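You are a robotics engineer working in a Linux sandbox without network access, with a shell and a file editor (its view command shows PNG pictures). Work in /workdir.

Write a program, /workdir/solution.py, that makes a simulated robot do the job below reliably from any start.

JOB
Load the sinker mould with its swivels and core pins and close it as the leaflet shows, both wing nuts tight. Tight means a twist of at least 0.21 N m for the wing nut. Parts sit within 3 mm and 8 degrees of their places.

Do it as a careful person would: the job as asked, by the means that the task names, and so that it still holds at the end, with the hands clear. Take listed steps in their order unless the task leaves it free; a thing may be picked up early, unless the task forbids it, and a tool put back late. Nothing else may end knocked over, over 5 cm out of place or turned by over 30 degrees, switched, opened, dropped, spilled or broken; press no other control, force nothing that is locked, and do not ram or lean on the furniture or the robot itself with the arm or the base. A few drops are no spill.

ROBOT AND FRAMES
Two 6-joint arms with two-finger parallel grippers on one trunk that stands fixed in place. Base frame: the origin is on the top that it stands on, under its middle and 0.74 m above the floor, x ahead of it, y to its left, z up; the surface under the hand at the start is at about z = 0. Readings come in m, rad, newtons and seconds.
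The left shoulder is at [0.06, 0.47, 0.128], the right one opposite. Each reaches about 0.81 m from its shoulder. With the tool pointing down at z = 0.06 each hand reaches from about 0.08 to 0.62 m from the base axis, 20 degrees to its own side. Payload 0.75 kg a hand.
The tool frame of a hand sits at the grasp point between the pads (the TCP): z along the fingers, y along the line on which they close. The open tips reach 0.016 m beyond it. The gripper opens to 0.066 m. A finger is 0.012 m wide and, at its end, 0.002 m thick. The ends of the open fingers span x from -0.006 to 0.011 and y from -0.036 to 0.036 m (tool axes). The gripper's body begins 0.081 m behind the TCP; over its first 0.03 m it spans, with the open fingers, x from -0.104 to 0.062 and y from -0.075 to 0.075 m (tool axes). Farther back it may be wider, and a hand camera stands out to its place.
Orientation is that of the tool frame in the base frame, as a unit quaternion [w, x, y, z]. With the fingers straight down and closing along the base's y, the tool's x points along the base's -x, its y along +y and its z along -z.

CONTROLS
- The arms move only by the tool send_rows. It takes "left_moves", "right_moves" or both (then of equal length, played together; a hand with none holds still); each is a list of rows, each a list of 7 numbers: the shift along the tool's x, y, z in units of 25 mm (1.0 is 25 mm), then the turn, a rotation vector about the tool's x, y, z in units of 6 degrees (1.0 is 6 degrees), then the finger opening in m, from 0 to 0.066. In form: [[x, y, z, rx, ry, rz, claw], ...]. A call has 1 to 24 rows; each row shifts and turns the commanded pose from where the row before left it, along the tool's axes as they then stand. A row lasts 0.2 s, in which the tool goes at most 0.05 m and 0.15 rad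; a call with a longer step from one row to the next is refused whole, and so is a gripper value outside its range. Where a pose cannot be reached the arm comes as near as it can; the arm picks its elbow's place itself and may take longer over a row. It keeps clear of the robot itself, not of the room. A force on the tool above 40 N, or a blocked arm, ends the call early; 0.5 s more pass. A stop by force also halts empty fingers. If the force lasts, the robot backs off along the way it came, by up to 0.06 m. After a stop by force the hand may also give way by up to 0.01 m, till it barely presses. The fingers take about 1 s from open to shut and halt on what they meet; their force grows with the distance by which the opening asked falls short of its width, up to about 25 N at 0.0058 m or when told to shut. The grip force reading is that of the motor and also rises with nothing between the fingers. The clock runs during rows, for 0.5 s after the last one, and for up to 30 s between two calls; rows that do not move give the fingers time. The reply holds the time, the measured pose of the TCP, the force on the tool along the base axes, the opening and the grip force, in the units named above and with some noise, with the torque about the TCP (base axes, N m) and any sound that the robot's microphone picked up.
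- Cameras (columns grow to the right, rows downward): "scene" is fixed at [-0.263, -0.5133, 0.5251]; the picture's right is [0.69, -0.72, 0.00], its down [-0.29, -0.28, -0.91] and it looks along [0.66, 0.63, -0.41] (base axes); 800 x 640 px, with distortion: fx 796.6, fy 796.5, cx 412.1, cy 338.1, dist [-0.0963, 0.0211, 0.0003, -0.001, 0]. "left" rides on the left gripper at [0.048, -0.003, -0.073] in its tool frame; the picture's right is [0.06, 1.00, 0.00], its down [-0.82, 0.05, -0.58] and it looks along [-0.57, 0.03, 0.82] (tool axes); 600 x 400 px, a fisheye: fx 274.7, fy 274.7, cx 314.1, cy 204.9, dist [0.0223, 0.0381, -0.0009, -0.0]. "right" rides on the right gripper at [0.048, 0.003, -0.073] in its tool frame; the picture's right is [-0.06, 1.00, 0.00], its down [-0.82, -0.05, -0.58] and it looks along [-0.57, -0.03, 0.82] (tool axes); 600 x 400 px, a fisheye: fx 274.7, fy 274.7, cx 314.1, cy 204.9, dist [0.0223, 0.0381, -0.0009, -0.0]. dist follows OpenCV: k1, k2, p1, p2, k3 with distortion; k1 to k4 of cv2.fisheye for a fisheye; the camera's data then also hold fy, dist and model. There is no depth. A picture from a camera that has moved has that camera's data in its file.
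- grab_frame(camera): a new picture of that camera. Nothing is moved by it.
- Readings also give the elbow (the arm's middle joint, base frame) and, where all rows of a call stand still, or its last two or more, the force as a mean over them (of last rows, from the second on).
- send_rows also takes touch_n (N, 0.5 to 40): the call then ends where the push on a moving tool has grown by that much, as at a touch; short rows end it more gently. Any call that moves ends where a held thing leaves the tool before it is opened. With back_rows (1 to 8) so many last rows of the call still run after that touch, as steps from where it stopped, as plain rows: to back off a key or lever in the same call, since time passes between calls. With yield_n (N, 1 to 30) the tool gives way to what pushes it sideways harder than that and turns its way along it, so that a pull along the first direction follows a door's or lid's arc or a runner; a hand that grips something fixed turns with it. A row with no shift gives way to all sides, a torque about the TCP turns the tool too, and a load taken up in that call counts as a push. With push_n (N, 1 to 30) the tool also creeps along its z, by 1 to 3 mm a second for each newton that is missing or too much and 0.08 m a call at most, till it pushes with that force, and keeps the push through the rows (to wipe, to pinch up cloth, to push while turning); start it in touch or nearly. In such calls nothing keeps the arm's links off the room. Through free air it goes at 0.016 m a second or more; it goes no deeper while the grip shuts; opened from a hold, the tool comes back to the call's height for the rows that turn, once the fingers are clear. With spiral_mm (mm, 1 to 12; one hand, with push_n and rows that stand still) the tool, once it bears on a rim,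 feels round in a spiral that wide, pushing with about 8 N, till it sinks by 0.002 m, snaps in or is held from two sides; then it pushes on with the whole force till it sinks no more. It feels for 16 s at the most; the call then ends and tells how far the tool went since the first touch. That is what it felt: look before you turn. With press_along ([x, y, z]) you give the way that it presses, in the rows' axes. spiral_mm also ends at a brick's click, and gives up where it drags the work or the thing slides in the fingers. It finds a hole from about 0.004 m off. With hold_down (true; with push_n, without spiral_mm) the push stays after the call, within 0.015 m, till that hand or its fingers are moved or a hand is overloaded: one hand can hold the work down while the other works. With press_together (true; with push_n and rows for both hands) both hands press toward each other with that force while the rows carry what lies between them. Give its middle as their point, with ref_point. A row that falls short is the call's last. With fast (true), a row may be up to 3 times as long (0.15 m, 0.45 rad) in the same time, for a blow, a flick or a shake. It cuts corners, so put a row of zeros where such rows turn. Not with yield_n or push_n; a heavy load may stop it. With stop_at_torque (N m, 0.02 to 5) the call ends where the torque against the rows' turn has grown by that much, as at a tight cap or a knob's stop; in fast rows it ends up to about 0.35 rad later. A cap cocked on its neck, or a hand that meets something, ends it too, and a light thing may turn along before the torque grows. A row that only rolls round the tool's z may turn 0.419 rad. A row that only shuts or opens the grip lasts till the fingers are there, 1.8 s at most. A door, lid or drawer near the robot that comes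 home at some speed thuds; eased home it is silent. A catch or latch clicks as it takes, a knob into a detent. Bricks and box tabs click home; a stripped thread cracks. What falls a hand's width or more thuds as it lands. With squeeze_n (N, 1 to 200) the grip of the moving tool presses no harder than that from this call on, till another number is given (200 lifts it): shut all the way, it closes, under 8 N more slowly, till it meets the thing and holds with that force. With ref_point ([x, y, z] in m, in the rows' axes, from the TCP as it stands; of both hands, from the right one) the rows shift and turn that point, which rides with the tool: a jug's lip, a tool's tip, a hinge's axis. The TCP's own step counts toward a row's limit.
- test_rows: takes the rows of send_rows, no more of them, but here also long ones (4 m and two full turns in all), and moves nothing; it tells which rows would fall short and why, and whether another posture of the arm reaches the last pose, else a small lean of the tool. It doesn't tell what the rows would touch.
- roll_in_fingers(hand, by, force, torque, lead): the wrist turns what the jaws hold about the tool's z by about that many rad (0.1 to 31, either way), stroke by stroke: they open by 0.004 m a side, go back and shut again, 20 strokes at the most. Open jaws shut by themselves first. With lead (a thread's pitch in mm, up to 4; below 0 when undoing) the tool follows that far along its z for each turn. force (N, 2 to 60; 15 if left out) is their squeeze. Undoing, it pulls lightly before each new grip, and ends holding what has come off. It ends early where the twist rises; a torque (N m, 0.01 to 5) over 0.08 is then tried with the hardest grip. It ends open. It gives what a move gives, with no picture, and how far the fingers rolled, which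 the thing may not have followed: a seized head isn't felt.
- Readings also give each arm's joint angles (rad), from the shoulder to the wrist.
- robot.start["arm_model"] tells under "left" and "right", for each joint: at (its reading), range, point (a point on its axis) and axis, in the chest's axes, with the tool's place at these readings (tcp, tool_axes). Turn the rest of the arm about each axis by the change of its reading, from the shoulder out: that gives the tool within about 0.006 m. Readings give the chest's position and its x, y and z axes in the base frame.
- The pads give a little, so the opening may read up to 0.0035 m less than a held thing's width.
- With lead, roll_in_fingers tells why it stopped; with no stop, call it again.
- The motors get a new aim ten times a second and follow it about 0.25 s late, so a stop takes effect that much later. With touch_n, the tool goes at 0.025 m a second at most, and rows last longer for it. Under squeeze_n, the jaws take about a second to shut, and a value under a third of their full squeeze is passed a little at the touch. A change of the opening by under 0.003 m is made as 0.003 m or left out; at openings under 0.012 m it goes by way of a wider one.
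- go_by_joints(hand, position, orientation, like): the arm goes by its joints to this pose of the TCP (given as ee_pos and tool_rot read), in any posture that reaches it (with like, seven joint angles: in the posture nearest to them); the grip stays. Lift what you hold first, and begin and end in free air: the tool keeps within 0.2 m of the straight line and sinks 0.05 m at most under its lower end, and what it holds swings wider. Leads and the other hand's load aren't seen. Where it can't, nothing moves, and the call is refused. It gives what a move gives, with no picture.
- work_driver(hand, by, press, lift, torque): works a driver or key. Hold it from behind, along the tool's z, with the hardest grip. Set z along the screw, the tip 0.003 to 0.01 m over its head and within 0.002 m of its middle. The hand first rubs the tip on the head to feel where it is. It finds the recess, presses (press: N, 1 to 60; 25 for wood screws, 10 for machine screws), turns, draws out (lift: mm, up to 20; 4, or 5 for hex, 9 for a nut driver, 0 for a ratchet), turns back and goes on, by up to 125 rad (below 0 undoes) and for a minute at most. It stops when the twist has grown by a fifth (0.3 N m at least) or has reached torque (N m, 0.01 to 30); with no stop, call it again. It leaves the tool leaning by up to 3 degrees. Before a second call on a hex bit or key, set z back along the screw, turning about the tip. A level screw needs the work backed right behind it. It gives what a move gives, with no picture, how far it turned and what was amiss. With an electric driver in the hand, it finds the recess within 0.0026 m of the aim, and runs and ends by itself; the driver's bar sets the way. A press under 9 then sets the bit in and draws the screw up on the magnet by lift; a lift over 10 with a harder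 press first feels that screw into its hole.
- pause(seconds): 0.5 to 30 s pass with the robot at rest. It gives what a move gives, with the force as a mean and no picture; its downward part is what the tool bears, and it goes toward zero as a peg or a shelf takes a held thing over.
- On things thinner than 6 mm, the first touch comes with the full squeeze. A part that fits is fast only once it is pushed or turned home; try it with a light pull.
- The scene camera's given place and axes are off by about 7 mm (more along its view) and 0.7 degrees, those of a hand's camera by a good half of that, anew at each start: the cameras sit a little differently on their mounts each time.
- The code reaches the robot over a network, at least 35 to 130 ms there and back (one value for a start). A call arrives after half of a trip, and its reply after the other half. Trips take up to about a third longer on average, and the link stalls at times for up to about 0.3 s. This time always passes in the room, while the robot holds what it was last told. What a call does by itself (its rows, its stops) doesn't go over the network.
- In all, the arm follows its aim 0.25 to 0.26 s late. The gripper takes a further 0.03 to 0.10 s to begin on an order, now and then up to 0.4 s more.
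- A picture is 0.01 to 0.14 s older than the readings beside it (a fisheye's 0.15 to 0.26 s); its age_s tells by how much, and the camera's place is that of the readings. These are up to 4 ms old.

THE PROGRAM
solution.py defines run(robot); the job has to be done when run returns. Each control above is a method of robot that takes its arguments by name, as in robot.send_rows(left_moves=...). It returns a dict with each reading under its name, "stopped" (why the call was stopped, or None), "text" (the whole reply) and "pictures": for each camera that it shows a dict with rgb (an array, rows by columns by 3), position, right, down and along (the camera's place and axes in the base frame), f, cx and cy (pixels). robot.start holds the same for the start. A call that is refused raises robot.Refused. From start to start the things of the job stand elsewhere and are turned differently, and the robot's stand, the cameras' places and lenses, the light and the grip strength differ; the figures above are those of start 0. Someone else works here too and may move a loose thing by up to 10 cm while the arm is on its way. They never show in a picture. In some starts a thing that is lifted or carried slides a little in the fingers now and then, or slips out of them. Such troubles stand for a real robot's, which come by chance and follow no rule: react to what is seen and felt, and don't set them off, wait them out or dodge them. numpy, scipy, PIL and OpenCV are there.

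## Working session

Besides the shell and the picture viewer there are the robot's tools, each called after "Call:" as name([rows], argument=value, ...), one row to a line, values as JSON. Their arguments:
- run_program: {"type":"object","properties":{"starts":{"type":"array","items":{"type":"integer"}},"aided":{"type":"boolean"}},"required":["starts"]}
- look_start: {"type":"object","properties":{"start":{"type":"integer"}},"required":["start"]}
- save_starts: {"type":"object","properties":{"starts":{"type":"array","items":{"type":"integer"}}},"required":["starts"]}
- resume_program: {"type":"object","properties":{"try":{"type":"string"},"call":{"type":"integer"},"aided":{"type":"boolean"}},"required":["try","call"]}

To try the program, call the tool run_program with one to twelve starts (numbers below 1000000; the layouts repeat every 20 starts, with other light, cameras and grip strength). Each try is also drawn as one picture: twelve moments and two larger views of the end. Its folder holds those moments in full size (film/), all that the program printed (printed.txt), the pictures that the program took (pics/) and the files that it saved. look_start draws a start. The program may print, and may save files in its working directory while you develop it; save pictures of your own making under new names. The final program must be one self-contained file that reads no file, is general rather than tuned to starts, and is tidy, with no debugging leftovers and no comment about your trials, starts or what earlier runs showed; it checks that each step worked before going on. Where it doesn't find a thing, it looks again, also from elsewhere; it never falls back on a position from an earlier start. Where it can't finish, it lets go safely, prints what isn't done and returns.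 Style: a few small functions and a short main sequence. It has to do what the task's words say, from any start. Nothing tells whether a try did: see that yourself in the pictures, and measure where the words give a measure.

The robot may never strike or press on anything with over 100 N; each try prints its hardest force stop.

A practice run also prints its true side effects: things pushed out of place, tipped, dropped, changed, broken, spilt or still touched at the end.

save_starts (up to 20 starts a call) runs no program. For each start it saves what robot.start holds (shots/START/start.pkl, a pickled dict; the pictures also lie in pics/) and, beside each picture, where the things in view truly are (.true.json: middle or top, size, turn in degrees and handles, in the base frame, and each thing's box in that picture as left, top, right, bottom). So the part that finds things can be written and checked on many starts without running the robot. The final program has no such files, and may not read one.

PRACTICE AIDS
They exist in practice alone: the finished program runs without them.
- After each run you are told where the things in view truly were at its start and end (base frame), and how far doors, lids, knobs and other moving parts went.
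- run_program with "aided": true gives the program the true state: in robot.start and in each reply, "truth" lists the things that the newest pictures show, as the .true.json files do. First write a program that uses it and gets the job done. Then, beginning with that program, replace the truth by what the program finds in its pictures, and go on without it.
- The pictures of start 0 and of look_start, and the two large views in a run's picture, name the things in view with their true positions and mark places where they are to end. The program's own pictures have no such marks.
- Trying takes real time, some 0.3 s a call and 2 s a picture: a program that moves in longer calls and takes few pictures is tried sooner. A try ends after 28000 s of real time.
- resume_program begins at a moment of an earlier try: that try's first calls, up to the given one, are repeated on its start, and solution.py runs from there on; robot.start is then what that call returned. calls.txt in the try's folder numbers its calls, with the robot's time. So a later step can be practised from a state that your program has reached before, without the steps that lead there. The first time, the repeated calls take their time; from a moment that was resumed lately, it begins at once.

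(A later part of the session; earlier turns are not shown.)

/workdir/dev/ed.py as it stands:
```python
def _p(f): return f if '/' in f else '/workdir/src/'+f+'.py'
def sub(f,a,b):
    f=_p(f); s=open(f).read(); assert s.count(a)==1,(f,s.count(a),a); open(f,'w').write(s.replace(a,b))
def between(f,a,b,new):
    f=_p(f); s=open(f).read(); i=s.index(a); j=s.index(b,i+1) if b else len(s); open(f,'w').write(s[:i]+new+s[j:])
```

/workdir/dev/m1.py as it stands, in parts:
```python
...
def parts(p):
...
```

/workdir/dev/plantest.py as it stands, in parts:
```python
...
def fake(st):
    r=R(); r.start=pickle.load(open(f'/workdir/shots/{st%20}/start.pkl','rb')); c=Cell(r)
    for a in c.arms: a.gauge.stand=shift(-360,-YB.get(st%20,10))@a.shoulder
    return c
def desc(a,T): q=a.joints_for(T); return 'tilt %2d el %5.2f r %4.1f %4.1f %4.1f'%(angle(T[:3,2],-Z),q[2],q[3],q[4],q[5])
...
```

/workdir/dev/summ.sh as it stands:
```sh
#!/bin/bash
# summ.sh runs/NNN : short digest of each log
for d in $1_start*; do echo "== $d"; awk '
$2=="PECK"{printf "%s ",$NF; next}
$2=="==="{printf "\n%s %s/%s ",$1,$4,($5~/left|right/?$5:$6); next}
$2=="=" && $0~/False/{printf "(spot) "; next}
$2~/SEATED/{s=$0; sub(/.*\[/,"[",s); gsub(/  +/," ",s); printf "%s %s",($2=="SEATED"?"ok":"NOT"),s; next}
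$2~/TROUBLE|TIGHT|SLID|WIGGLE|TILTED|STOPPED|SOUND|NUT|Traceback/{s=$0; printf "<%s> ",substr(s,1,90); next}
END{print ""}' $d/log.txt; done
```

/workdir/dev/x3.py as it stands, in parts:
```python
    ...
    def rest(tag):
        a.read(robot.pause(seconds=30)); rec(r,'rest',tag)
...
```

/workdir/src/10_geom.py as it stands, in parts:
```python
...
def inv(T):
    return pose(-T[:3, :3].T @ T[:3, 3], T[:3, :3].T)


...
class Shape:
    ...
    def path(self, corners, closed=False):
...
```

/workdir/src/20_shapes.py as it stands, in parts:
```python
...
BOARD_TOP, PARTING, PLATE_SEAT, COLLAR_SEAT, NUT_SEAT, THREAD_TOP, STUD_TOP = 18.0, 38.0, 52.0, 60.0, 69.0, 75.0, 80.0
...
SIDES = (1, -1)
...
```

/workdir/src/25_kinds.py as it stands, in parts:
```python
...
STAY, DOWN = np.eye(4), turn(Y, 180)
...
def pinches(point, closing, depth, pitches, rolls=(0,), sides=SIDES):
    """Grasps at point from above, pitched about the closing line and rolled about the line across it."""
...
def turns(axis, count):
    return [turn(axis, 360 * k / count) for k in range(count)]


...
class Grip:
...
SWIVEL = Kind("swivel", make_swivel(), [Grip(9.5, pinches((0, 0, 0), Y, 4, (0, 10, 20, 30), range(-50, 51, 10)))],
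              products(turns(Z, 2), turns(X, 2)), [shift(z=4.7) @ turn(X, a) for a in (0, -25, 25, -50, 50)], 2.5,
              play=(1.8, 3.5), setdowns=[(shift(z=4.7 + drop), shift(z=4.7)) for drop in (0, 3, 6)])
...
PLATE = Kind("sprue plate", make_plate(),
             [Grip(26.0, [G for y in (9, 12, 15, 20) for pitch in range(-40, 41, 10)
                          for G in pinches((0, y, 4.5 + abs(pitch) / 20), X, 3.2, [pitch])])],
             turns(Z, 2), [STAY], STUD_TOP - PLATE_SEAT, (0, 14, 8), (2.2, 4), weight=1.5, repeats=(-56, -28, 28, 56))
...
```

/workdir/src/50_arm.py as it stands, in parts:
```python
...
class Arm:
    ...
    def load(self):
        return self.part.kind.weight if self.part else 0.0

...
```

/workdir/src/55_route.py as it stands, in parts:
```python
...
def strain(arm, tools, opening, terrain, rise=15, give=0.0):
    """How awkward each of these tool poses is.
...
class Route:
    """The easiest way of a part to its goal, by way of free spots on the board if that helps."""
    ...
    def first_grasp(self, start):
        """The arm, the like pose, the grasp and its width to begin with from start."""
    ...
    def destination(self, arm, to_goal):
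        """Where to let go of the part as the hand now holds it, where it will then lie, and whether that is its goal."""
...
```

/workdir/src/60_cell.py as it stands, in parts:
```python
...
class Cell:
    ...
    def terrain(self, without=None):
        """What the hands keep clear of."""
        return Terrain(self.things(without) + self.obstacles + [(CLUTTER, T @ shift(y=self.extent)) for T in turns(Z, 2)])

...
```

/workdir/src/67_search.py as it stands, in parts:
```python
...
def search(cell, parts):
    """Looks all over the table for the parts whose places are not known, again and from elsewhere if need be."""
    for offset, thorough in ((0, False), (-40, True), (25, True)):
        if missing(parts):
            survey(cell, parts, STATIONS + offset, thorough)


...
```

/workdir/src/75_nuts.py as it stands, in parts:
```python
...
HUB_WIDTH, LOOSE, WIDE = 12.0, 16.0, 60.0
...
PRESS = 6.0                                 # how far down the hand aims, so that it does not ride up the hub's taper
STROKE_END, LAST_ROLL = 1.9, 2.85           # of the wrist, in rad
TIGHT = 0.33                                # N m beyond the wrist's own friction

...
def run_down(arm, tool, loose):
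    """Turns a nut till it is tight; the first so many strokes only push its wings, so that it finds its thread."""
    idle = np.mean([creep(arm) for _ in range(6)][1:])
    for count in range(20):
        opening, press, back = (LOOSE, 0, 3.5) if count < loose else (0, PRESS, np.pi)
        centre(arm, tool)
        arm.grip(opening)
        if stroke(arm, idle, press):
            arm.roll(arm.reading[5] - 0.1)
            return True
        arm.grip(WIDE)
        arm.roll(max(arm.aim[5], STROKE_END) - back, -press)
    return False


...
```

```bash
cd /workdir && cp -r src /tmp/src_run42; bash dev/summ.sh runs/042 | sed -E 's/< *[0-9]+ SLID\? [12]> //g; s/ok \[[^]]*\] [0-9.]+ deg/ok/g' | cut -c1-230 | awk 'length>0' | grep -vE "^[0-9]+ [a-z]+/[a-z]+ (\(spot\) )?-?[0-9.]+ (ok)*$"
```

```text
== runs/042_start177
294 core/right -1.0 NOT [-2.02 -0.44 -0.49] 1.3 deg
439 upper/left < 489 WIGGLE> 0.5 ok
498 sprue/right < 531 TILTED> < 532 WIGGLE> < 536 WIGGLE> < 542 WIGGLE> 0.8 ok
584 collar/left < 590 TROUBLE the collar is not where it was> 
769 screw/left < 889 STOPPED send_rows stopped in row 10 (left hand): the torque grew by the amount asked;> < 892   TIGHT q 0.13 twist 0.51 idle 0.09 open 12.8 [43.17 98.19 76.17]> 
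965 screw/right <1060 STOPPED send_rows stopped in row 18 (right hand): the torque grew by the amount asked> <1064   TIGHT q 1.67 twist 0.45 idle 0.11 open 12.2 [ 42.71 -97.42  77.3 ]> 
== runs/042_start180
613 collar/left < 619 TROUBLE the collar is not where it was> 
769 screw/left < 914 STOPPED send_rows stopped in row 11 (left hand): the torque grew by the amount asked;> < 917   TIGHT q 0.31 twist 0.47 idle 0.06 open 11.8 [43.23 99.04 77.72]> 
1002 screw/left <1138 STOPPED send_rows stopped in row 7 (left hand): the torque grew by the amount asked; > <1144   TIGHT q 0.05 twist 0.52 idle 0.11 open 12.5 [ 42.41 -99.48  76.7 ]> 
== runs/042_start181
140 dowel/left 15.3! 2.5 ok
278 swivel/left 0.2 NOT [-1.64 0.75 0.22] 4.9 deg
390 core/right 0.7 NOT [-1.78 -0.56 -0.53] 1.8 deg
500 upper/left 42.3! 42.2! 41.8! 1.0 ok
626 sprue/right < 664 WIGGLE> < 671 WIGGLE> < 681 WIGGLE> < 690 WIGGLE> 6.5 ok
847 wing/left < 853 TROUBLE the wing nut is not where it was> 
910 screw/left <1035 STOPPED send_rows stopped in row 10 (left hand): the torque grew by the amount asked;> <1038   TIGHT q 0.16 twist 0.48 idle 0.09 open 12.2 [43.24 99.14 75.53]> 
1134 screw/right <1237 TROUBLE the fingers are off a wing nut's hub> <1242 TROUBLE a wing nut does not run down its stud> ok
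1244 screw/right <1267 STOPPED send_rows stopped in row 24 (right hand): the torque grew by the amount asked> <1270   TIGHT q 1.90 twist 0.45 idle 0.09 open 12.2 [ 39.64 -97.73  75.73]> 
== runs/042_start191
144 dowel/left < 185 WIGGLE> < 195 WIGGLE> 2.1 ok
418 core/right -0.2 okNOT [ 1.63 -1.28 -0.02] 0.2 deg
503 upper/left 41.6! < 579 WIGGLE> 1.0 ok
880 screw/left < 983 TROUBLE the fingers are off a wing nut's hub> < 988 TROUBLE a wing nut does not run down its stud> ok
990 screw/left <1030 STOPPED send_rows stopped in row 10 (left hand): the torque grew by the amount asked;> <1033   TIGHT q 0.18 twist 0.46 idle 0.10 open 12.9 [41.83 98.66 75.52]> 
1128 screw/right <1224 STOPPED send_rows stopped in row 21 (right hand): the torque grew by the amount asked> <1227   TIGHT q 1.80 twist 0.52 idle 0.08 open 12.2 [ 41.12 -96.82  77.66]> 
== runs/042_start193
535 sprue/right < 572 WIGGLE> 1.3 ok
741 screw/left < 814 TROUBLE the fingers are off a wing nut's hub> < 819 TROUBLE a wing nut does not run down its stud> ok
821 screw/left < 892 STOPPED send_rows stopped in row 3 (left hand): the torque grew by the amount asked; > < 895   TIGHT q 0.12 twist 0.57 idle 0.07 open 12.7 [43.38 97.12 77.16]> 
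938 wing/right 4.3! 0.1 ok
993 screw/right <1058 TROUBLE the fingers are off a wing nut's hub> <1063 TROUBLE a wing nut does not run down its stud> ok
1065 screw/right <1122 STOPPED send_rows stopped in row 20 (right hand): the torque grew by the amount asked> <1125   TIGHT q 1.59 twist 0.48 idle 0.09 open 12.3 [ 42.51 -97.69  77.1 ]> 
== runs/042_start194
491 upper/left < 535 WIGGLE> < 541 WIGGLE> 1.3 ok
644 collar/left < 650 TROUBLE the collar is not where it was> 
916 screw/left <1047 STOPPED send_rows stopped in row 10 (left hand): the torque grew by the amount asked;> <1050   TIGHT q 0.14 twist 0.52 idle 0.09 open 11.0 [42.96 98.77 79.38]> 
1130 screw/right <1244 STOPPED send_rows stopped in row 20 (right hand): the torque grew by the amount asked> <1248   TIGHT q 1.66 twist 0.47 idle 0.10 open 11.5 [ 42.02 -97.72  78.24]> 
```

```bash
cd /workdir && cat > /tmp/st.py <<'E'
import re,glob,sys,numpy as np
np.set_printoptions(precision=1,suppress=True,linewidth=200)
for d in sorted(glob.glob('/workdir/runs/%s_start*'%sys.argv[1])):
    cur=None; out=[]
    for l in open(d+'/log.txt'):
        if '=== plan screw' in l: cur=dict(head=l.split('screw')[1].strip(),S=[],n=int(l.split()[0])); out.append(cur)
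        m=re.search(r'(stroke|TIGHT) q ([-\d.]+) twist ([-\d.]+) idle ([-\d.]+) open ([\d.]+) \[(.*)\]',l)
        if m and cur: cur['S'].append((m[1],float(m[2]),float(m[3]),float(m[4]),float(m[5]),np.array(m[6].split(),float))); cur['e']=int(l.split()[0])
    for c in out:
        S=c['S']
        if not S: print(d[-8:],c['head'],'none'); continue
        P=np.array([s[5] for s in S]); cl=P[3:] if len(P)>3 else P
        print(d[-8:],c['head'][:14],'calls',c['e']-c['n'],'n',len(S),S[-1][0],'tw %.2f idle %.2f'%S[-1][2:4],'z',cl[:,2].min().round(1),cl[:,2].max().round(1),'xy rng',np.ptp(cl[:,:2],axis=0),'open',min(s[4] for s in S[3:] or S),max(s[4] for s in S[3:] or S))
E
python3 /tmp/st.py 042
```

```text
start177 left tilt 4 q  calls 123 n 13 TIGHT tw 0.51 idle 0.09 z 76.0 77.9 xy rng [1.3 0.7] open 11.7 12.8
start177 right tilt 0 q calls 99 n 12 TIGHT tw 0.45 idle 0.11 z 74.7 77.7 xy rng [1.3 1.7] open 11.4 12.2
start180 left tilt 0 q  calls 148 n 13 TIGHT tw 0.47 idle 0.06 z 74.4 77.7 xy rng [2.1 1.3] open 11.6 12.1
start180 left tilt 12 q calls 142 n 13 TIGHT tw 0.52 idle 0.11 z 75.6 77.7 xy rng [1.2 1.8] open 12.1 12.5
start181 left tilt 0 q  calls 128 n 13 TIGHT tw 0.48 idle 0.09 z 74.4 78.2 xy rng [1.9 0.7] open 11.2 12.2
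start181 right tilt 0 q calls 99 n 11 stroke tw 0.17 idle 0.09 z 76.0 78.1 xy rng [1.2 1.3] open 11.9 11.9
start181 right tilt 0 q calls 26 n 1 TIGHT tw 0.45 idle 0.09 z 75.7 75.7 xy rng [0. 0.] open 12.2 12.2
start191 left tilt 0 q  calls 99 n 10 stroke tw 0.20 idle 0.12 z 75.2 78.5 xy rng [1.2 0.8] open 11.9 11.9
start191 left tilt 0 q  calls 43 n 3 TIGHT tw 0.46 idle 0.10 z 75.5 77.8 xy rng [1.3 0.5] open 11.6 12.9
start191 right tilt 0 q calls 99 n 12 TIGHT tw 0.52 idle 0.08 z 75.5 79.1 xy rng [2.  3.6] open 11.6 12.2
start193 left tilt 12 q calls 67 n 7 stroke tw 0.11 idle 0.08 z 76.4 76.8 xy rng [0.4 0.3] open 12.3 12.3
start193 left tilt 12 q calls 74 n 6 TIGHT tw 0.57 idle 0.07 z 76.9 77.2 xy rng [2.1 1. ] open 12.3 12.7
start193 right tilt 0 q calls 61 n 9 stroke tw 0.18 idle 0.08 z 75.7 77.8 xy rng [1.4 0.5] open 12.0 12.0
start193 right tilt 0 q calls 60 n 4 TIGHT tw 0.48 idle 0.09 z 77.1 77.1 xy rng [0. 0.] open 12.3 12.3
start194 left tilt 0 q  calls 134 n 13 TIGHT tw 0.52 idle 0.09 z 74.5 79.4 xy rng [1.7 1. ] open 11.0 11.8
start194 right tilt 0 q calls 118 n 12 TIGHT tw 0.47 idle 0.10 z 74.9 78.2 xy rng [2.3 2.5] open 11.4 11.8
```

```bash
cd /workdir && for s in "181 1237" "191 983" "193 814" "193 1058"; do set -- $s; echo "-- $s"; grep -B14 -m1 -E "^ *$2 TROUBLE" runs/042_start$1/log.txt | cut -c1-130; done
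```

```text
-- 181 1237
1224   stroke q 1.87 twist 0.14 idle 0.09 open 11.9 [ 41.99 -97.73  76.99]
1225     grip (60.0,) -> 60.1 force 0.1
1226     creep q -1.23 -0.06 aim -1.23 open 60.1 [ 43.65 -97.19  77.14]
1227     grip (0,) -> 11.9 force 32.8
1228     creep q 1.87 0.12 aim 1.89 open 11.9 [ 42.36 -97.69  76.12]
1228   stroke q 1.87 twist 0.12 idle 0.09 open 11.9 [ 42.36 -97.69  76.12]
1229     grip (60.0,) -> 60.1 force 0.3
1230     creep q -1.23 -0.11 aim -1.23 open 60.1 [ 44.61 -96.66  78.25]
1232     grip (0,) -> 11.9 force 33.4
1233     creep q 1.87 0.17 aim 1.89 open 11.9 [ 42.31 -97.6   76.26]
1233   stroke q 1.87 twist 0.17 idle 0.09 open 11.9 [ 42.31 -97.6   76.26]
1234     grip (60.0,) -> 59.8 force 0.1
1235     creep q -1.23 -0.08 aim -1.23 open 59.8 [ 44.02 -97.65  78.35]
1237     grip (0,) -> 14.4 force 32.5
1237 TROUBLE the fingers are off a wing nut's hub
-- 191 983
 970   stroke q 1.87 twist 0.18 idle 0.12 open 11.9 [42.46 98.73 78.47]
 971     grip (60.0,) -> 60.1 force 0.0
 972     creep q -1.23 -0.09 aim -1.23 open 60.1 [42.51 96.82 79.74]
 974     grip (0,) -> 12.2 force 21.4
 975     creep q 1.87 0.13 aim 1.89 open 11.9 [42.83 98.56 75.19]
 975   stroke q 1.87 twist 0.13 idle 0.12 open 11.9 [42.83 98.56 75.19]
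 976     grip (60.0,) -> 59.7 force 0.1
 977     creep q -1.23 -0.09 aim -1.23 open 59.7 [42.42 97.01 76.54]
 978     grip (0,) -> 12.2 force 21.9
 979     creep q 1.86 0.20 aim 1.89 open 11.9 [42.55 98.11 75.3 ]
 979   stroke q 1.86 twist 0.20 idle 0.12 open 11.9 [42.55 98.11 75.3 ]
 980     grip (60.0,) -> 59.7 force 0.0
 981     creep q -1.23 -0.07 aim -1.23 open 59.7 [42.73 94.83 77.54]
 983     grip (0,) -> 14.9 force 22.3
 983 TROUBLE the fingers are off a wing nut's hub
-- 193 814
 794     creep q 1.87 0.19 aim 1.89 open 12.3 [43.7  98.24 76.34]
 795     creep q 1.98 0.14 aim 1.99 open 12.3 [43.78 98.27 76.35]
 795   stroke q 1.98 twist 0.14 idle 0.08 open 12.3 [43.78 98.27 76.35]
 796     grip (60.0,) -> 59.9 force 0.0
 797     creep q -1.13 -0.10 aim -1.14 open 59.9 [43.17 95.55 77.47]
 801     glide z 96.5 miss [ 2.18 -2.59  1.94] rot [-0.1 -0.1  0.1] push -4.1 
 802     glide z 85.5 miss [ 2.88 -3.39  6.48] rot [-0.3 -0.3  0.1] push 1.7 
 806     sink z 77.5 miss [ 0.48 -0.09 -0.37] rot [ 0.2 -0.  -0.1] push -0.1 True
 807     grip (0,) -> 12.3 force 21.6
 808     creep q 1.88 0.11 aim 1.89 open 12.3 [44.23 98.42 76.77]
 808   stroke q 1.88 twist 0.11 idle 0.08 open 12.3 [44.23 98.42 76.77]
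 809     grip (60.0,) -> 59.5 force 0.0
 810     creep q -1.23 -0.11 aim -1.23 open 59.5 [38.14 93.48 85.05]
 814     grip (0,) -> 14.3 force 21.1
 814 TROUBLE the fingers are off a wing nut's hub
-- 193 1058
1044     grip (60.0,) -> 59.5 force 0.1
1045     creep q -1.14 -0.07 aim -1.14 open 59.5 [ 44.11 -97.86  78.13]
1048     grip (0,) -> 12.0 force 21.0
1049     creep q 1.88 0.19 aim 1.88 open 12.0 [ 43.11 -98.73  75.68]
1050     creep q 1.97 0.15 aim 1.99 open 12.0 [ 43.11 -98.75  75.68]
1050   stroke q 1.97 twist 0.15 idle 0.08 open 12.0 [ 43.11 -98.75  75.68]
1051     grip (60.0,) -> 59.7 force 0.1
1052     creep q -1.14 -0.09 aim -1.14 open 59.7 [ 42.03 -97.91  77.64]
1053     grip (0,) -> 12.0 force 21.3
1054     creep q 1.88 0.18 aim 1.88 open 12.0 [ 43.22 -98.34  76.78]
1054   stroke q 1.88 twist 0.18 idle 0.08 open 12.0 [ 43.22 -98.34  76.78]
1055     grip (60.0,) -> 59.7 force 0.1
1056     creep q -1.22 -0.10 aim -1.23 open 59.7 [ 44.4  -96.65  78.34]
1058     grip (0,) -> 14.4 force 21.2
1058 TROUBLE the fingers are off a wing nut's hub
```

```bash
cd /workdir && cat src/25_kinds.py src/55_route.py; ls shots/1 shots/1/pics 2>/dev/null | head -20
```

```text
# --------------------------------------------------------------------- parts

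PAD_X, TIP_Z = 3.4, 14.6
STAY, DOWN = np.eye(4), turn(Y, 180)


def pinch(point, closing, approach, depth):
    """The tool pose that has point between its pads, depth mm back from their tips."""
    return pose(point, np.c_[np.cross(closing, approach), closing, approach]) @ shift(-PAD_X, 0, depth - TIP_Z)


def pinches(point, closing, depth, pitches, rolls=(0,), sides=SIDES):
    """Grasps at point from above, pitched about the closing line and rolled about the line across it."""
    grasps = []
    for roll in rolls:
        for pitch in pitches:
            R = (turn(np.cross(closing, -Z), roll) @ turn(closing, pitch))[:3, :3]
            grasps += [pinch(point, side * R @ closing, -R @ Z, depth) for side in sides]
    return grasps


def turns(axis, count):
    return [turn(axis, 360 * k / count) for k in range(count)]


def products(first, second):
    return [A @ B for A in first for B in second]


@dataclass(eq=False)
class Grip:
    width: float                # between the pads
    grasps: list                # tool poses in the part's frame
    slant: float = 38.0         # how far from level the line between the pads may be


@dataclass(eq=False)
class Kind:
    name: str
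    shape: Shape
    grips: list
    alike: list                 # motions that leave the part looking the same
    rests: list                 # its poses on a level surface through the origin, the usual one first
    entry: float                # how far above its goal it can first meet the mould
    landmark: tuple = (0, 0, 0)
    play: tuple = (3.5, 6)      # by how many mm and degrees it may seem off its goal
    weight: float = 0.0
    lean: float = 90.0          # how far the hand may lean at the goal
    setdowns: list = None       # pairs of a pose to let go of it in and the rest that it then takes
    propped: tuple = ()         # how it may lean on an edge
    repeats: tuple = ()         # shifts along it after which much of it looks the same
    bite: float = 3.0           # how far past its middle the fingertips may reach in a makeshift grasp

    @cached_property
    def lying(self):
        """The ways in which it may lie, turned every way; a long part in finer steps."""
        count = 12 * max(2, round(np.linalg.norm(self.shape.skin - self.landmark, axis=1).max() / 10))
        poses = products(turns(Z, count), [*self.rests, *self.propped])
        return [T for n, T in enumerate(poses) if all(self.mismatch(T, U)[1] > 144 / count for U in poses[:n])]

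    def mismatch(self, A, B):
        """How far two of its poses are apart, in mm and in degrees."""
        turned, axis = (inv(B) @ A @ np.array(self.alike))[:, :3, :3], self.shape.axis
        cosines = turned @ axis @ axis if axis.any() else (np.trace(turned, axis1=1, axis2=2) - 1) / 2
        return np.linalg.norm(A[:3, 3] - B[:3, 3]), np.degrees(np.arccos(np.clip(cosines.max(), -1, 1)))


@dataclass(eq=False)
class Part:
    kind: Kind
    pose: np.ndarray            # None while its place is not known
    goal: np.ndarray
    fitted: bool = False
    last_seen: np.ndarray = None


def make_nut_kind():
    """A nut is held by its wing tips. One that lies is turned up so far that it falls on its foot when let go.

    Where its tips cannot be taken it is first laid out by its hub's faces, with the fingers just short of the wings.
    """
    tips, lying = (0, 0, 13.2), shift(z=9.5) @ turn(X, 118)
    rests = [STAY, lying] + [shift(z=6.9) @ turn(X, 97.5) @ turn(Z, roll) for roll in (-13.5, 13.5)]
    by_tips = pinches(tips, X, 6, (0, 10, 20, 30)) + pinches(tips, X, 3, range(45, 181, 15))
    for pitch in range(0, 26, 5):
        point = apply(lying, tips) + apply(turn(X, pitch), (0, pitch / 12, 0))
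        by_tips += [inv(lying) @ G for G in pinches(point, X, 3 - pitch / 21, [pitch])]
    by_hub = [turn(X, -90) @ G for pitch in range(-24, 25, 12) for G in pinches((0, -4.5, 0), Y, -1 - abs(pitch) / 30, [pitch])]
    tipped = [(shift(0, -6.8, 1) @ turn(X, a) @ shift(y=6.8), STAY) for a in (15, 25, 31, 37)]
    setdowns = [(T @ A, T @ B) for T in turns(Z, 12) for A, B in [(STAY, STAY), (lying, lying)] + tipped]
    return Kind("wing nut", make_nut(), [Grip(30.8, by_tips, 8), Grip(9.0, by_hub)], turns(Z, 2), rests,
                STUD_TOP - THREAD_TOP, (0, 0, 7), (2.5, 12), lean=35, setdowns=setdowns,
                propped=[turn(X, 62) @ turn(Z, roll) for roll in (-15, 0, 15)], bite=-0.5)


DOWEL = Kind("dowel", make_dowel(),
             [Grip(8.0, pinches((0, 0, 8.5), Y, 4.5, range(-40, 41, 5), sides=(1,))
                   + pinches((0, 0, 7.5), Y, 0.7, (45, 50, 55, 60)))],
             products(turns(Z, 24), turns(X, 2)), [shift(z=13.3), shift(z=4) @ turn(Y, 90)], 13.6)
SWIVEL = Kind("swivel", make_swivel(), [Grip(9.5, pinches((0, 0, 0), Y, 4, (0, 10, 20, 30), range(-50, 51, 10)))],
              products(turns(Z, 2), turns(X, 2)), [shift(z=4.7) @ turn(X, a) for a in (0, -25, 25, -50, 50)], 2.5,
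              play=(1.8, 3.5), setdowns=[(shift(z=4.7 + drop), shift(z=4.7)) for drop in (0, 3, 6)])
PIN = Kind("core pin", make_pin(), [Grip(12.0, pinches((2, 0, 0), Y, 4, (-30, -15, 0, 15, 30)))], turns(X, 36),
           [shift(z=5.9), shift(z=6.5) @ turn(Y, 4.2)], 2.5, play=(1.8, 3.5))
UPPER = Kind("upper half", make_upper(), [Grip(58.0, pinches((8, 0, 10), X, 4, range(-24, 25, 6)))],
             [STAY], [STAY], STUD_TOP - PARTING, (8, 0, 14), (2, 2.5), weight=4.3, repeats=(-56, -28, 28, 56))
PLATE = Kind("sprue plate", make_plate(),
             [Grip(26.0, [G for y in (9, 12, 15, 20) for pitch in range(-40, 41, 10)
                          for G in pinches((0, y, 4.5 + abs(pitch) / 20), X, 3.2, [pitch])])],
             turns(Z, 2), [STAY], STUD_TOP - PLATE_SEAT, (0, 14, 8), (2.2, 4), weight=1.5, repeats=(-56, -28, 28, 56))
COLLAR = Kind("collar", make_collar(), [Grip(15.6, pinches((0, 0, 0.8), Y, 3.5, range(0, 51, 10)))],
              products(turns(Z, 24), turns(X, 2)), [shift(z=4.5), shift(z=7.7) @ turn(Y, 90)], STUD_TOP - COLLAR_SEAT)
NUT = make_nut_kind()


def make_parts():
    """The parts in the leaflet's order, at their places on the board, each with its goal."""
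    studs = [(STUD_X, END_Y * side) for side in SIDES]
    return ([Part(DOWEL, shift(85, 310 + 20 * side, 34.5), shift(DOWEL_X, END_Y * side, 37.7)) for side in (-1, 1)]
            + [Part(SWIVEL, shift(-85, y, 30.3), shift(11.7, goal, 36.5)) for y, goal in zip(RESTS, CAVITIES[::-1])]
            + [Part(PIN, shift(-98.3, -y, 31) @ turn(Y, -1.3), shift(9.0, -goal, 36.6)) for y, goal in zip(RESTS, CAVITIES[::-1])]
            + [Part(UPPER, shift(2, 255, 26), shift(STUD_X, 0, PARTING)),
               Part(PLATE, shift(95, -255, 26), shift(STUD_X, 0, PLATE_SEAT))]
            + [Part(COLLAR, None, shift(*stud, COLLAR_SEAT + 4.5)) for stud in studs]
            + [Part(NUT, None, shift(*stud, THREAD_TOP)) for stud in studs])


# ------------------------------------------------------------------ planning

def strain(arm, tools, opening, terrain, rise=15, give=0.0):
    """How awkward each of these tool poses is.

    It is infinite where the arm cannot come down to it from rise mm above, or lacks more than give mm of room.
    """
    shape, tools = tools.shape[:-2], tools.reshape(-1, 4, 4)
    cost, (local, levels) = np.full(len(tools), np.inf), hand_points(opening)
    downward = np.flatnonzero(tools[:, 2, 2] < -0.3)
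    for some in np.array_split(downward, len(downward) // 2000 + 1) if len(downward) else []:
        q = arm.joints_for(shift(z=rise) @ tools[some])
        room = np.minimum(slack(q), slack(arm.joints_for(tools[some])))
        some, q, room = (values[room > -0.01 * give] for values in (some, q, room))
        points = local @ tools[some, :3, :3].transpose(0, 2, 1) + tools[some, None, :3, 3]
        lack = terrain.crowding(points, levels)
        some, q, room, points, lack = (values[lack <= give] for values in (some, q, room, points, lack))
        near, fair = (terrain.crowding(points, levels + k) for k in (1, 2))
        tilt = np.arccos(np.minimum(-tools[some, 2, 2], 1))
        cost[some] = (lack + 0.6 * np.minimum(near, 2) + 0.1 * np.minimum(fair, 3) + 1.5 * tilt ** 2
                      + 6 * np.maximum(0.3 - room, 0) + 2 * np.maximum(-0.5 - q[:, 2], 0)
                      + 0.3 * q[:, 3] ** 2 + 0.03 * q[:, 5] ** 2)
    return cost.reshape(shape)


class Route:
    """The easiest way of a part to its goal, by way of free spots on the board if that helps."""

    SPOTS = [shift(x, y, BOARD_TOP) for x in (-115, -75) for y in range(-100, 101, 50)]

    def __init__(self, arms, part, terrain):
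        self.arms, self.kind, self.terrain = arms, part.kind, terrain
        kind, outline = part.kind, part.kind.shape.skin
        stops = [(part.goal, part.goal)] + [
            (spot @ A, spot @ B) for spot in self.SPOTS for A, B in kind.setdowns or [kind.rests[:1] * 2]
            if terrain.is_bare(apply(spot @ B, outline))]
        self.ends, self.rests = np.array(stops).transpose(1, 0, 2, 3)
        self.to_go = np.r_[0, np.full(len(stops) - 1, np.inf)]
        drops, falls = np.array([difference(*stop) for stop in stops]).T
        tolls = 1 + drops / 5 + falls / 100 + np.maximum(falls - 30, 0) / 10
        takes = [self.strains(arm, self.rests, kind.grips, 7).min(1) for arm in arms]
        self.puts = [self.put_strains(arm, kind.grips).min(1) for arm in arms]
        for _ in range(4):
            onward = [(take + onward).min(1) for take, onward in zip(takes, self.onward())]
            self.to_go[1:] = (tolls + np.min(onward, axis=0))[1:]

    def strains(self, arm, poses, grips, room, rise=15, give=0.0):
        """The strain for each pose, each way that the part looks alike there, and each grasp."""
        costs = []
        for grip in grips:
            tools = poses[:, None, None] @ np.array(self.kind.alike)[:, None] @ np.array(grip.grasps)
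            level = np.abs(tools[..., 2, 1]) < np.sin(np.radians(grip.slant))
            costs.append(np.full(level.shape, np.inf))
            costs[-1][level] = strain(arm, tools[level], grip.width + room, self.terrain, rise, give)
        return np.concatenate(costs, -1)

    def put_strains(self, arm, grips, give=0.0):
        costs = self.strains(arm, self.ends, grips, 4, give=give)
        costs[0] = self.strains(arm, self.ends[:1], grips, 4, self.kind.entry + 14, give)[0]
        costs[0, :, [angle(G[:3, 2], -Z) > self.kind.lean for grip in grips for G in grip.grasps]] = np.inf
        return costs

    def onward(self):
        """For each arm and grasp, the strain that is still to come once the part is in the hand."""
        return [(puts + self.to_go[:, None]).min(0) for puts in self.puts]

    def first_grasp(self, start):
        """The arm, the like pose, the grasp and its width to begin with from start."""
        costs = np.array([self.strains(arm, start[None], self.kind.grips, 7, give=0.8)[0] + onward
                          for arm, onward in zip(self.arms, self.onward())])
        if np.isinf(costs.min()):
            return self.any_grasp(start)
        a, k, g = np.unravel_index(costs.argmin(), costs.shape)
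        grasp, width = [(G, grip.width) for grip in self.kind.grips for G in grip.grasps][g]
        return self.arms[a], start @ self.kind.alike[k], grasp, width

    def any_grasp(self, start):
        """The like for a part that lies awkwardly: whatever grasp across its middle there is room for."""
        middle, options = apply(start, self.kind.landmark), []
        outline = apply(start, self.kind.shape.edges(apply(inv(start), 1e4 * Z))[0]) - middle
        for heading in turns(Z, 24):
            beside, along = (outline @ heading[:3, :2]).T
            low, high = np.percentile(along[np.abs(beside) < 6], (0, 100))
            closing = heading[:3, 1]
            tools = pinches(middle + closing * (low + high) / 2, closing, self.kind.bite,
                            (-30, -15, 0, 15, 30), (-20, -10, 0, 10, 20), (1,))
            for arm in self.arms if high - low < OPEN - 12 else []:
                costs = strain(arm, np.array(tools), high - low + 5, self.terrain) + (high - low) / 4
                options.append((costs.min(), arm, inv(start) @ tools[costs.argmin()], high - low))
        cost, arm, grasp, width = min(options, key=lambda option: option[0])
        if np.isinf(cost):
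            raise Trouble(f"the {self.kind.name} cannot be reached")
        return arm, start, grasp, width

    def destination(self, arm, to_goal):
        """Where to let go of the part as the hand now holds it, where it will then lie, and whether that is its goal."""
        costs = self.put_strains(arm, [Grip(arm.span + 1, [inv(arm.held)])], 2.5)[..., 0] + np.minimum(self.to_go, 100)[:, None]
        costs[0] += 0 if to_goal else np.inf
        if np.isinf(costs.min()):
            return (self.any_spot(arm),) * 2 + (False,)
        n, k = np.unravel_index(costs.argmin(), costs.shape)
        return self.ends[n] @ self.kind.alike[k], self.rests[n] @ self.kind.alike[k], n == 0

    def any_spot(self, arm):
        """A pose just over the bare board, as like a rest as may be, for a part that the hand cannot turn to one."""
        outline = apply(arm.held, self.kind.shape.skin)
        points = np.vstack([outline, hand_points(arm.opening + 9)[0] + 2 * Z])
        ups = (self.rests[:, None] @ np.array(self.kind.alike) @ inv(arm.held))[..., 2, :3]
        attitudes = products(turns(Z, 24), [turn(X, a) @ DOWN for a in (-35, -20, 0, 20, 35)])
        tools = products(self.SPOTS, [shift(z=0.5 - apply(T, points)[:, 2].min()) @ T for T in attitudes])
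        costs = strain(arm, np.array(tools), arm.opening + 7, self.terrain)
        costs += [3 * np.linalg.norm(ups - T[2, :3], axis=-1).min() + 100 * (not self.terrain.is_bare(apply(T, outline)))
                  for T in tools]
        return tools[costs.argmin()] @ arm.held
shots/1:
pics
start.pkl

shots/1/pics:
000_left.json
000_left.png
000_left.true.json
000_right.json
000_right.png
000_right.true.json
000_scene.json
000_scene.png
000_scene.true.json
```

```bash
cd /workdir && grep -n "def make_plate" -A14 src/20_shapes.py; grep -n "def make_swivel" -A12 src/20_shapes.py; python3 -c "
import json
d=json.load(open('shots/1/pics/000_scene.true.json'))
L=d if isinstance(d,list) else d.get('things',d)
for t in L:
    if any(k in json.dumps(t) for k in ('plate','upper')): print(t)
"; ls runs/042_start177 | grep -vE "^[osv][0-9]+" ; ls runs/042_start177/film
```

```text
71:def make_plate():
72-    """Origin: in the middle of its underside."""
73-    s = Shape().box((-13, 13), (-112, 112), (0.3, 8))
74-    for side in SIDES:
75-        s.ring((0, END_Y * side, 8), 3.4)
76-        for y in CAVITIES:
77-            s.ring((0, y * side, 8), 8.2)
78-    return s
79-
80-
81-def make_dowel():
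82-    return Shape(Z).lathe((0, 0, 0), Z, [(-13.3, 3.3), (-12.6, 4), (12.6, 4), (13, 3.6)], rims=(1, 3))
83-
84-
85-def make_swivel():
85:def make_swivel():
86-    """Origin: in its middle, with x through both rings and z square to them."""
87-    s = Shape().lathe((0, 0, 0), X, [(-8.1, 2), (-4.5, 4.7), (4.5, 4.7), (8.1, 2)], rims=())
88-    for side in SIDES:
89-        s.ring((15 * side, 0, 0), 5.3).ring((15 * side, 0, 0), 3.7)
90-    return s
91-
92-
93-def make_pin():
94-    """Origin: in the middle of the handle, with x toward the rod's end."""
95-    s = Shape(X).lathe((0, 0, 0), X, [(-10.65, 4.8), (-9.7, 5.8), (10.65, 5.8)], rims=(0, 1, 2))
96-    return s.lathe((0, 0, 0), X, [(10.65, 1.85), (64.8, 1.85)], rims=(-1,))
97-
{'name': 'upper mould half', 'centre': [0.37, 0.265, 0.047], 'size': [0.224, 0.058, 0.042], 'yaw': -90.0, 'tilt': 0, 'foot_top_z': [0.026, 0.068], 'box': [208, 295, 341, 343]}
{'name': 'sprue plate', 'centre': [0.455, -0.245, 0.03], 'size': [0.224, 0.026, 0.008], 'yaw': -90.0, 'tilt': 0, 'foot_top_z': [0.026, 0.034], 'box': [493, 230, 604, 253]}
calls.txt
film
film.png
log.txt
pics
printed.txt
solution.py
00_0s.png
01_53s.png
02_127s.png
03_190s.png
04_301s.png
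05_414s.png
06_637s.png
07_877s.png
08_1083s.png
09_1274s.png
10_1567s.png
11_1745s.png
```

View /workdir/runs/042_start177/film.png

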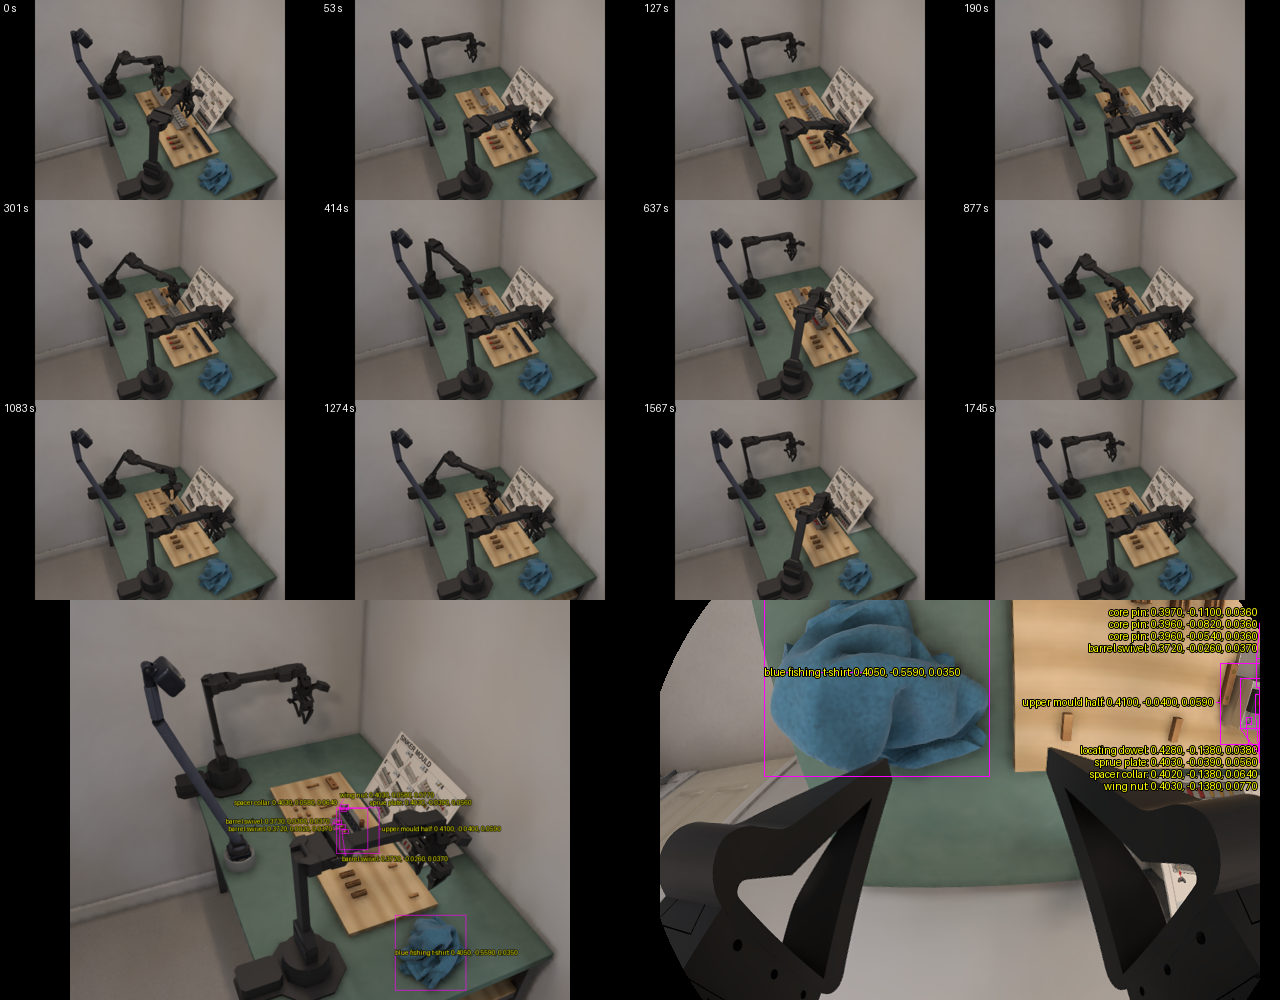

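```bash
cd /workdir && cat dev/plantest.py; grep -n "alike" src/*.py | grep -v "^src/25\|^src/55" | cut -c1-200
```

```text
import sys; sys.path.insert(0,'/workdir/dev')
from tools import *
load('10','20','25','30','35','40','45','50','55','60','65','67','70','75')
class R: pass
YB={0:110,18:110,5:60,17:-40,13:-90}
def fake(st):
    r=R(); r.start=pickle.load(open(f'/workdir/shots/{st%20}/start.pkl','rb')); c=Cell(r)
    for a in c.arms: a.gauge.stand=shift(-360,-YB.get(st%20,10))@a.shoulder
    return c
def desc(a,T): q=a.joints_for(T); return 'tilt %2d el %5.2f r %4.1f %4.1f %4.1f'%(angle(T[:3,2],-Z),q[2],q[3],q[4],q[5])
def chain(c,p):
    for k in range(5):
        t=time.time(); r=Route(c.arms,p,c.terrain(p))
        try: a,p.pose,g,w=r.first_grasp(p.pose); a.held=inv(g); end,rest,final=r.destination(a,True)
        except Trouble as e: print(e); break
        print('%-11s %-5s w%.0f'%(p.kind.name,a.side,w),desc(a,p.pose@g),'|',desc(a,end@g),final or (*end[:2,3].round().tolist(),round(angle(end[:3,2],Z))),'%.1fs'%(time.time()-t)); p.pose=rest if end is not rest else shift(*end[:2,3],18)@NUT.rests[1]
        if final: break
if __name__=='__main__':
  for st in map(int,sys.argv[1:]):
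    c=fake(st); print('start',st)
    for p in c.parts[:10]: chain(c,p)
    for p,T in zip(c.parts[10:],(shift(28,-140,22.5),shift(3,-200,22.5),shift(40,-337,18)@turn(Z,30)@NUT.rests[1],pose((68.7,-401.5,5.1),Rotation.from_matrix(np.array([[-.67,-.68,.28],[.57,-.23,.79],[-.48,.69,.54]]).T).as_matrix()))): p.pose=T; chain(c,p)
    for p in c.parts[12:]:
        p.pose=p.goal; a,T=stance(c,p); print('screw',a.side,desc(a,T))
src/65_sight.py:55:    rest = max(products(kind.rests, kind.alike), key=lambda rest: rest[2, :3] @ T[2, :3])
```

```bash
cd /workdir && cat > /tmp/flip.py <<'E'
import sys; sys.path.insert(0,'/workdir/dev')
import plantest
from plantest import *
def chain2(c,p):
    s=''; p0=p.pose; p=copy(p); true=p.pose
    for k in range(4):
        r=Route(c.arms,p,c.terrain(p))
        try: a,like,g,w=r.first_grasp(p.pose)
        except Trouble as e: s+=str(e); break
        a.held=inv(g); end,rest,final=r.destination(a,True)
        c1=strain(a,(like@g)[None],w+7,r.terrain,give=.8)[0]; c2=strain(a,(end@g)[None],w+4,r.terrain,give=.8)[0]
        true=rest@inv(like)@true
        s+=' %s[%s %.2f | %s %.2f]'%(a.side[0],desc(a,like@g),c1,desc(a,end@g),c2); p.pose=rest
        if final: break
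    return ('FLIP' if true[0,0]<0 else 'same')+s
import dataclasses
S2=dataclasses.replace(SWIVEL,alike=turns(X,2),grips=[Grip(9.5,pinches((0,0,0),Y,4,range(-30,31,10),range(-50,51,10)))])
P2=dataclasses.replace(PLATE,alike=[STAY],grips=[Grip(26.0,[A@G for A in turns(Z,2) for G in PLATE.grips[0].grasps])])
for st in (1,0,5,13,17):
    c=fake(st); print('start',st)
    for i in (2,3,4,9):
        p=c.parts[i]
        if i==9:
            for q in c.parts[:9]: q.pose=q.goal
        a=chain2(c,p); k=p.kind; p.kind=S2 if i<9 else P2; b=chain2(c,p); p.kind=k
        print(i,a); 
        if a!=b: print('   ',b)
E
python3 /tmp/flip.py | sed 's/tilt /t/g; s/ el / /g; s/  */ /g'
```

```text
start 1
2 same l[t 0 0.39 r 0.0 1.0 -0.9 0.03 | t 0 -0.58 r 0.0 1.4 -1.0 0.35]
3 same l[t 0 0.53 r 0.0 0.9 -0.9 0.02 | t 0 -0.41 r 0.0 1.3 -0.9 0.13]
4 FLIP l[t 0 0.65 r 0.0 0.9 -0.8 0.02 | t 0 -0.24 r 0.0 1.2 2.2 0.45]
 same l[t10 0.75 r 0.2 0.8 -1.0 0.08 | t10 -0.14 r 0.2 1.1 -1.0 0.46]
9 FLIP r[t20 -0.29 r -0.3 1.4 -0.8 0.53 | t20 -0.36 r 0.3 1.1 2.3 0.50]
 same r[t20 0.20 r 0.4 0.9 1.7 0.62 | t20 -0.36 r 0.3 1.1 2.3 0.50]
start 0
2 same l[t 0 0.68 r 0.0 0.9 -0.7 0.02 | t 0 -0.08 r 0.0 1.2 -0.8 0.12]
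3 same l[t 0 0.78 r 0.0 0.9 -0.6 0.01 | t 0 0.03 r 0.0 1.1 -0.8 0.12]
4 FLIP l[t 0 0.85 r 0.0 0.9 -0.4 0.26 | t 0 0.14 r 0.0 1.1 2.4 0.47]
 same l[t10 0.82 r 0.2 1.0 2.4 0.24 | t10 0.02 r 0.1 1.2 2.3 0.75]
9 FLIP r[t 0 -0.26 r 0.0 1.2 -0.9 0.19 | t 0 -0.56 r 0.0 1.3 -0.3 0.24] l[t10 -0.27 r 0.1 1.4 0.4 0.14 | t10 -0.03 r -0.1 1.1 -2.2 0.50]
 same r[t 0 -0.40 r 0.0 1.3 -0.9 0.19 | t 0 -0.45 r 0.0 1.3 -0.4 0.07] l[t10 0.08 r -0.1 0.9 -2.7 0.35 | t10 -0.03 r -0.1 1.1 -2.2 0.50]
start 5
2 same l[t 0 0.55 r 0.0 0.9 -0.8 0.02 | t 0 -0.30 r 0.0 1.3 -0.9 0.12]
3 same l[t 0 0.67 r 0.0 0.9 -0.7 0.02 | t 0 -0.17 r 0.0 1.2 -0.9 0.12]
4 FLIP l[t 0 0.77 r 0.0 0.9 -0.6 0.01 | t 0 -0.03 r 0.0 1.1 2.3 0.46]
 same l[t 0 0.79 r 0.0 0.9 2.5 0.19 | t 0 -0.03 r 0.0 1.1 2.3 0.46]
9 same r[t30 0.19 r 0.6 0.9 1.5 0.90 | t30 -0.43 r 0.4 0.9 2.2 0.73]
start 13
2 same r[t10 -0.63 r 0.1 1.2 1.1 0.40 | t10 -0.12 r 0.1 1.0 0.8 0.84]
 same r[t10 -0.61 r 0.1 1.2 -2.0 0.43 | t10 -0.10 r 0.1 1.0 -2.3 0.74]
3 FLIP l[t10 0.06 r 0.1 1.2 -1.1 0.08 | t10 -0.83 r -0.1 1.3 2.2 1.54]
 same l[t10 0.35 r -0.1 0.8 2.2 0.20 | t10 -0.83 r -0.1 1.3 2.2 1.54]
4 FLIP l[t10 0.24 r 0.1 1.2 -1.0 0.08 | t10 -0.59 r -0.1 1.2 2.2 0.98]
 same l[t10 0.45 r 0.2 0.9 -1.2 0.10 | t10 -0.74 r 0.2 1.4 -1.1 1.01]
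9 FLIP r[t10 0.09 r -0.2 1.2 -1.1 0.35 | t10 -0.11 r 0.1 1.1 2.3 0.51]
 same r[t10 0.26 r 0.2 1.0 1.6 0.40 | t10 -0.11 r 0.1 1.1 2.3 0.51]
start 17
2 FLIP l[t10 0.08 r 0.1 1.2 -1.1 0.08 | t10 -0.64 r -0.1 1.3 2.2 1.06]
 same l[t10 0.30 r 0.2 0.9 -1.2 0.10 | t10 -0.80 r 0.2 1.4 -1.1 1.14]
3 same l[t 0 0.38 r 0.0 1.0 -0.9 0.03 | t 0 -0.75 r 0.0 1.5 -1.0 0.70]
4 FLIP l[t 0 0.52 r 0.0 0.9 -0.9 0.02 | t 0 -0.51 r 0.0 1.4 2.2 0.52]
 same l[t10 0.61 r 0.2 0.8 -1.1 0.09 | t10 -0.39 r 0.2 1.2 -1.1 0.46]
9 FLIP r[t10 -0.02 r -0.2 1.2 -1.0 0.35 | t10 -0.31 r 0.1 1.2 2.4 0.52]
 same r[t10 0.21 r 0.2 1.0 1.7 0.41 | t10 -0.31 r 0.1 1.2 2.4 0.52]
```

```bash
cd /workdir && python3 - <<'E'
import sys; sys.path.insert(0,'dev')
from ed import *
sub('src/25_kinds.py',"""    bite: float = 3.0           # how far past its middle the fingertips may reach in a makeshift grasp
""","""    bite: float = 3.0           # how far past its middle the fingertips may reach in a makeshift grasp
    keeps_ends: bool = False    # whether it stays the way round that it lies, though its ends look alike
""")
sub('src/25_kinds.py',"pinches((0, 0, 0), Y, 4, (0, 10, 20, 30), range(-50, 51, 10))","pinches((0, 0, 0), Y, 4, range(-30, 31, 10), range(-50, 51, 10))")
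sub('src/25_kinds.py',"for drop in (0, 3, 6)])","for drop in (0, 3, 6)], keeps_ends=True)")
sub('src/25_kinds.py',"""[G for y in (9, 12, 15, 20) for pitch in range(-40, 41, 10)
                          for G in pinches((0, y, 4.5 + abs(pitch) / 20), X, 3.2, [pitch])])],
             turns(Z, 2), [STAY], STUD_TOP - PLATE_SEAT, (0, 14, 8), (2.2, 4), weight=1.5, repeats=(-56, -28, 28, 56))""",
"""[G for y in (9, 12, 15, 20) for side in SIDES for pitch in range(-40, 41, 10)
                          for G in pinches((0, y * side, 4.5 + abs(pitch) / 20), X, 3.2, [pitch])])],
             turns(Z, 2), [STAY], STUD_TOP - PLATE_SEAT, (0, 14, 8), (2.2, 4), weight=1.5, repeats=(-56, -28, 28, 56),
             keeps_ends=True)""")
sub('src/55_route.py',"""        costs = []
        for grip in grips:
            tools = poses[:, None, None] @ np.array(self.kind.alike)[:, None] @ np.array(grip.grasps)
            level = np.abs(tools[..., 2, 1]) < np.sin(np.radians(grip.slant))
            costs.append(np.full(level.shape, np.inf))
            costs[-1][level] = strain(arm, tools[level], grip.width + room, self.terrain, rise, give)
""","""        costs, likes = [], poses[:, None, None] @ np.array(self.kind.alike)[:, None]
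        for grip in grips:
            tools = likes @ np.array(grip.grasps)
            allowed = np.abs(tools[..., 2, 1]) < np.sin(np.radians(grip.slant))
            if self.kind.keeps_ends:
                allowed &= likes[..., 0, 0] >= 0
            costs.append(np.full(allowed.shape, np.inf))
            costs[-1][allowed] = strain(arm, tools[allowed], grip.width + room, self.terrain, rise, give)
""")
sub('src/75_nuts.py',"(LOOSE, 0, 3.5) if count < loose else (0, PRESS, np.pi)","(LOOSE, 0, 3.8) if count < loose else (0, PRESS, np.pi + ROLL_PLAY)")
sub('src/75_nuts.py',"STROKE_END, LAST_ROLL = 1.9, 2.85           # of the wrist, in rad","STROKE_END, LAST_ROLL = 1.9, 2.85           # of the wrist, in rad\nROLL_PLAY = 0.04                            # what the wrist loses of a roll when it turns back")
E
sed -i 's/^S2=.*/S2=SWIVEL/; s/^P2=.*/P2=PLATE/' /tmp/flip.py; python3 /tmp/flip.py | sed 's/tilt /t/g; s/ el / /g; s/  */ /g' | cut -c1-150
```

```text
start 1
2 same l[t 0 0.39 r 0.0 1.0 -0.9 0.03 | t 0 -0.58 r 0.0 1.4 -1.0 0.35]
3 same l[t 0 0.53 r 0.0 0.9 -0.9 0.02 | t 0 -0.41 r 0.0 1.3 -0.9 0.13]
4 same l[t10 0.75 r 0.2 0.8 -1.0 0.08 | t10 -0.14 r 0.2 1.1 -1.0 0.46]
9 same r[t20 0.20 r 0.4 0.9 1.7 0.62 | t20 -0.36 r 0.3 1.1 2.3 0.50]
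start 0
2 same l[t 0 0.68 r 0.0 0.9 -0.7 0.02 | t 0 -0.08 r 0.0 1.2 -0.8 0.12]
3 same l[t 0 0.78 r 0.0 0.9 -0.6 0.01 | t 0 0.03 r 0.0 1.1 -0.8 0.12]
4 same l[t10 0.82 r 0.2 1.0 2.4 0.24 | t10 0.02 r 0.1 1.2 2.3 0.75]
9 same r[t 0 -0.40 r 0.0 1.3 -0.9 0.19 | t 0 -0.45 r 0.0 1.3 -0.4 0.07] l[t10 0.08 r -0.1 0.9 -2.7 0.35 | t10 -0.03 r -0.1 1.1 -2.2 0.50]
start 5
2 same l[t 0 0.55 r 0.0 0.9 -0.8 0.02 | t 0 -0.30 r 0.0 1.3 -0.9 0.12]
3 same l[t 0 0.67 r 0.0 0.9 -0.7 0.02 | t 0 -0.17 r 0.0 1.2 -0.9 0.12]
4 same l[t 0 0.79 r 0.0 0.9 2.5 0.19 | t 0 -0.03 r 0.0 1.1 2.3 0.46]
9 same r[t30 0.19 r 0.6 0.9 1.5 0.90 | t30 -0.43 r 0.4 0.9 2.2 0.73]
start 13
2 same r[t10 -0.61 r 0.1 1.2 -2.0 0.43 | t10 -0.10 r 0.1 1.0 -2.3 0.74]
3 same l[t10 0.35 r -0.1 0.8 2.2 0.20 | t10 -0.83 r -0.1 1.3 2.2 1.54]
4 same l[t10 0.45 r 0.2 0.9 -1.2 0.10 | t10 -0.74 r 0.2 1.4 -1.1 1.01]
9 same r[t10 0.26 r 0.2 1.0 1.6 0.40 | t10 -0.11 r 0.1 1.1 2.3 0.51]
start 17
2 same l[t10 0.30 r 0.2 0.9 -1.2 0.10 | t10 -0.80 r 0.2 1.4 -1.1 1.14]
3 same l[t 0 0.38 r 0.0 1.0 -0.9 0.03 | t 0 -0.75 r 0.0 1.5 -1.0 0.70]
4 same l[t10 0.61 r 0.2 0.8 -1.1 0.09 | t10 -0.39 r 0.2 1.2 -1.1 0.46]
9 same r[t10 0.21 r 0.2 1.0 1.7 0.41 | t10 -0.31 r 0.1 1.2 2.4 0.52]
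```

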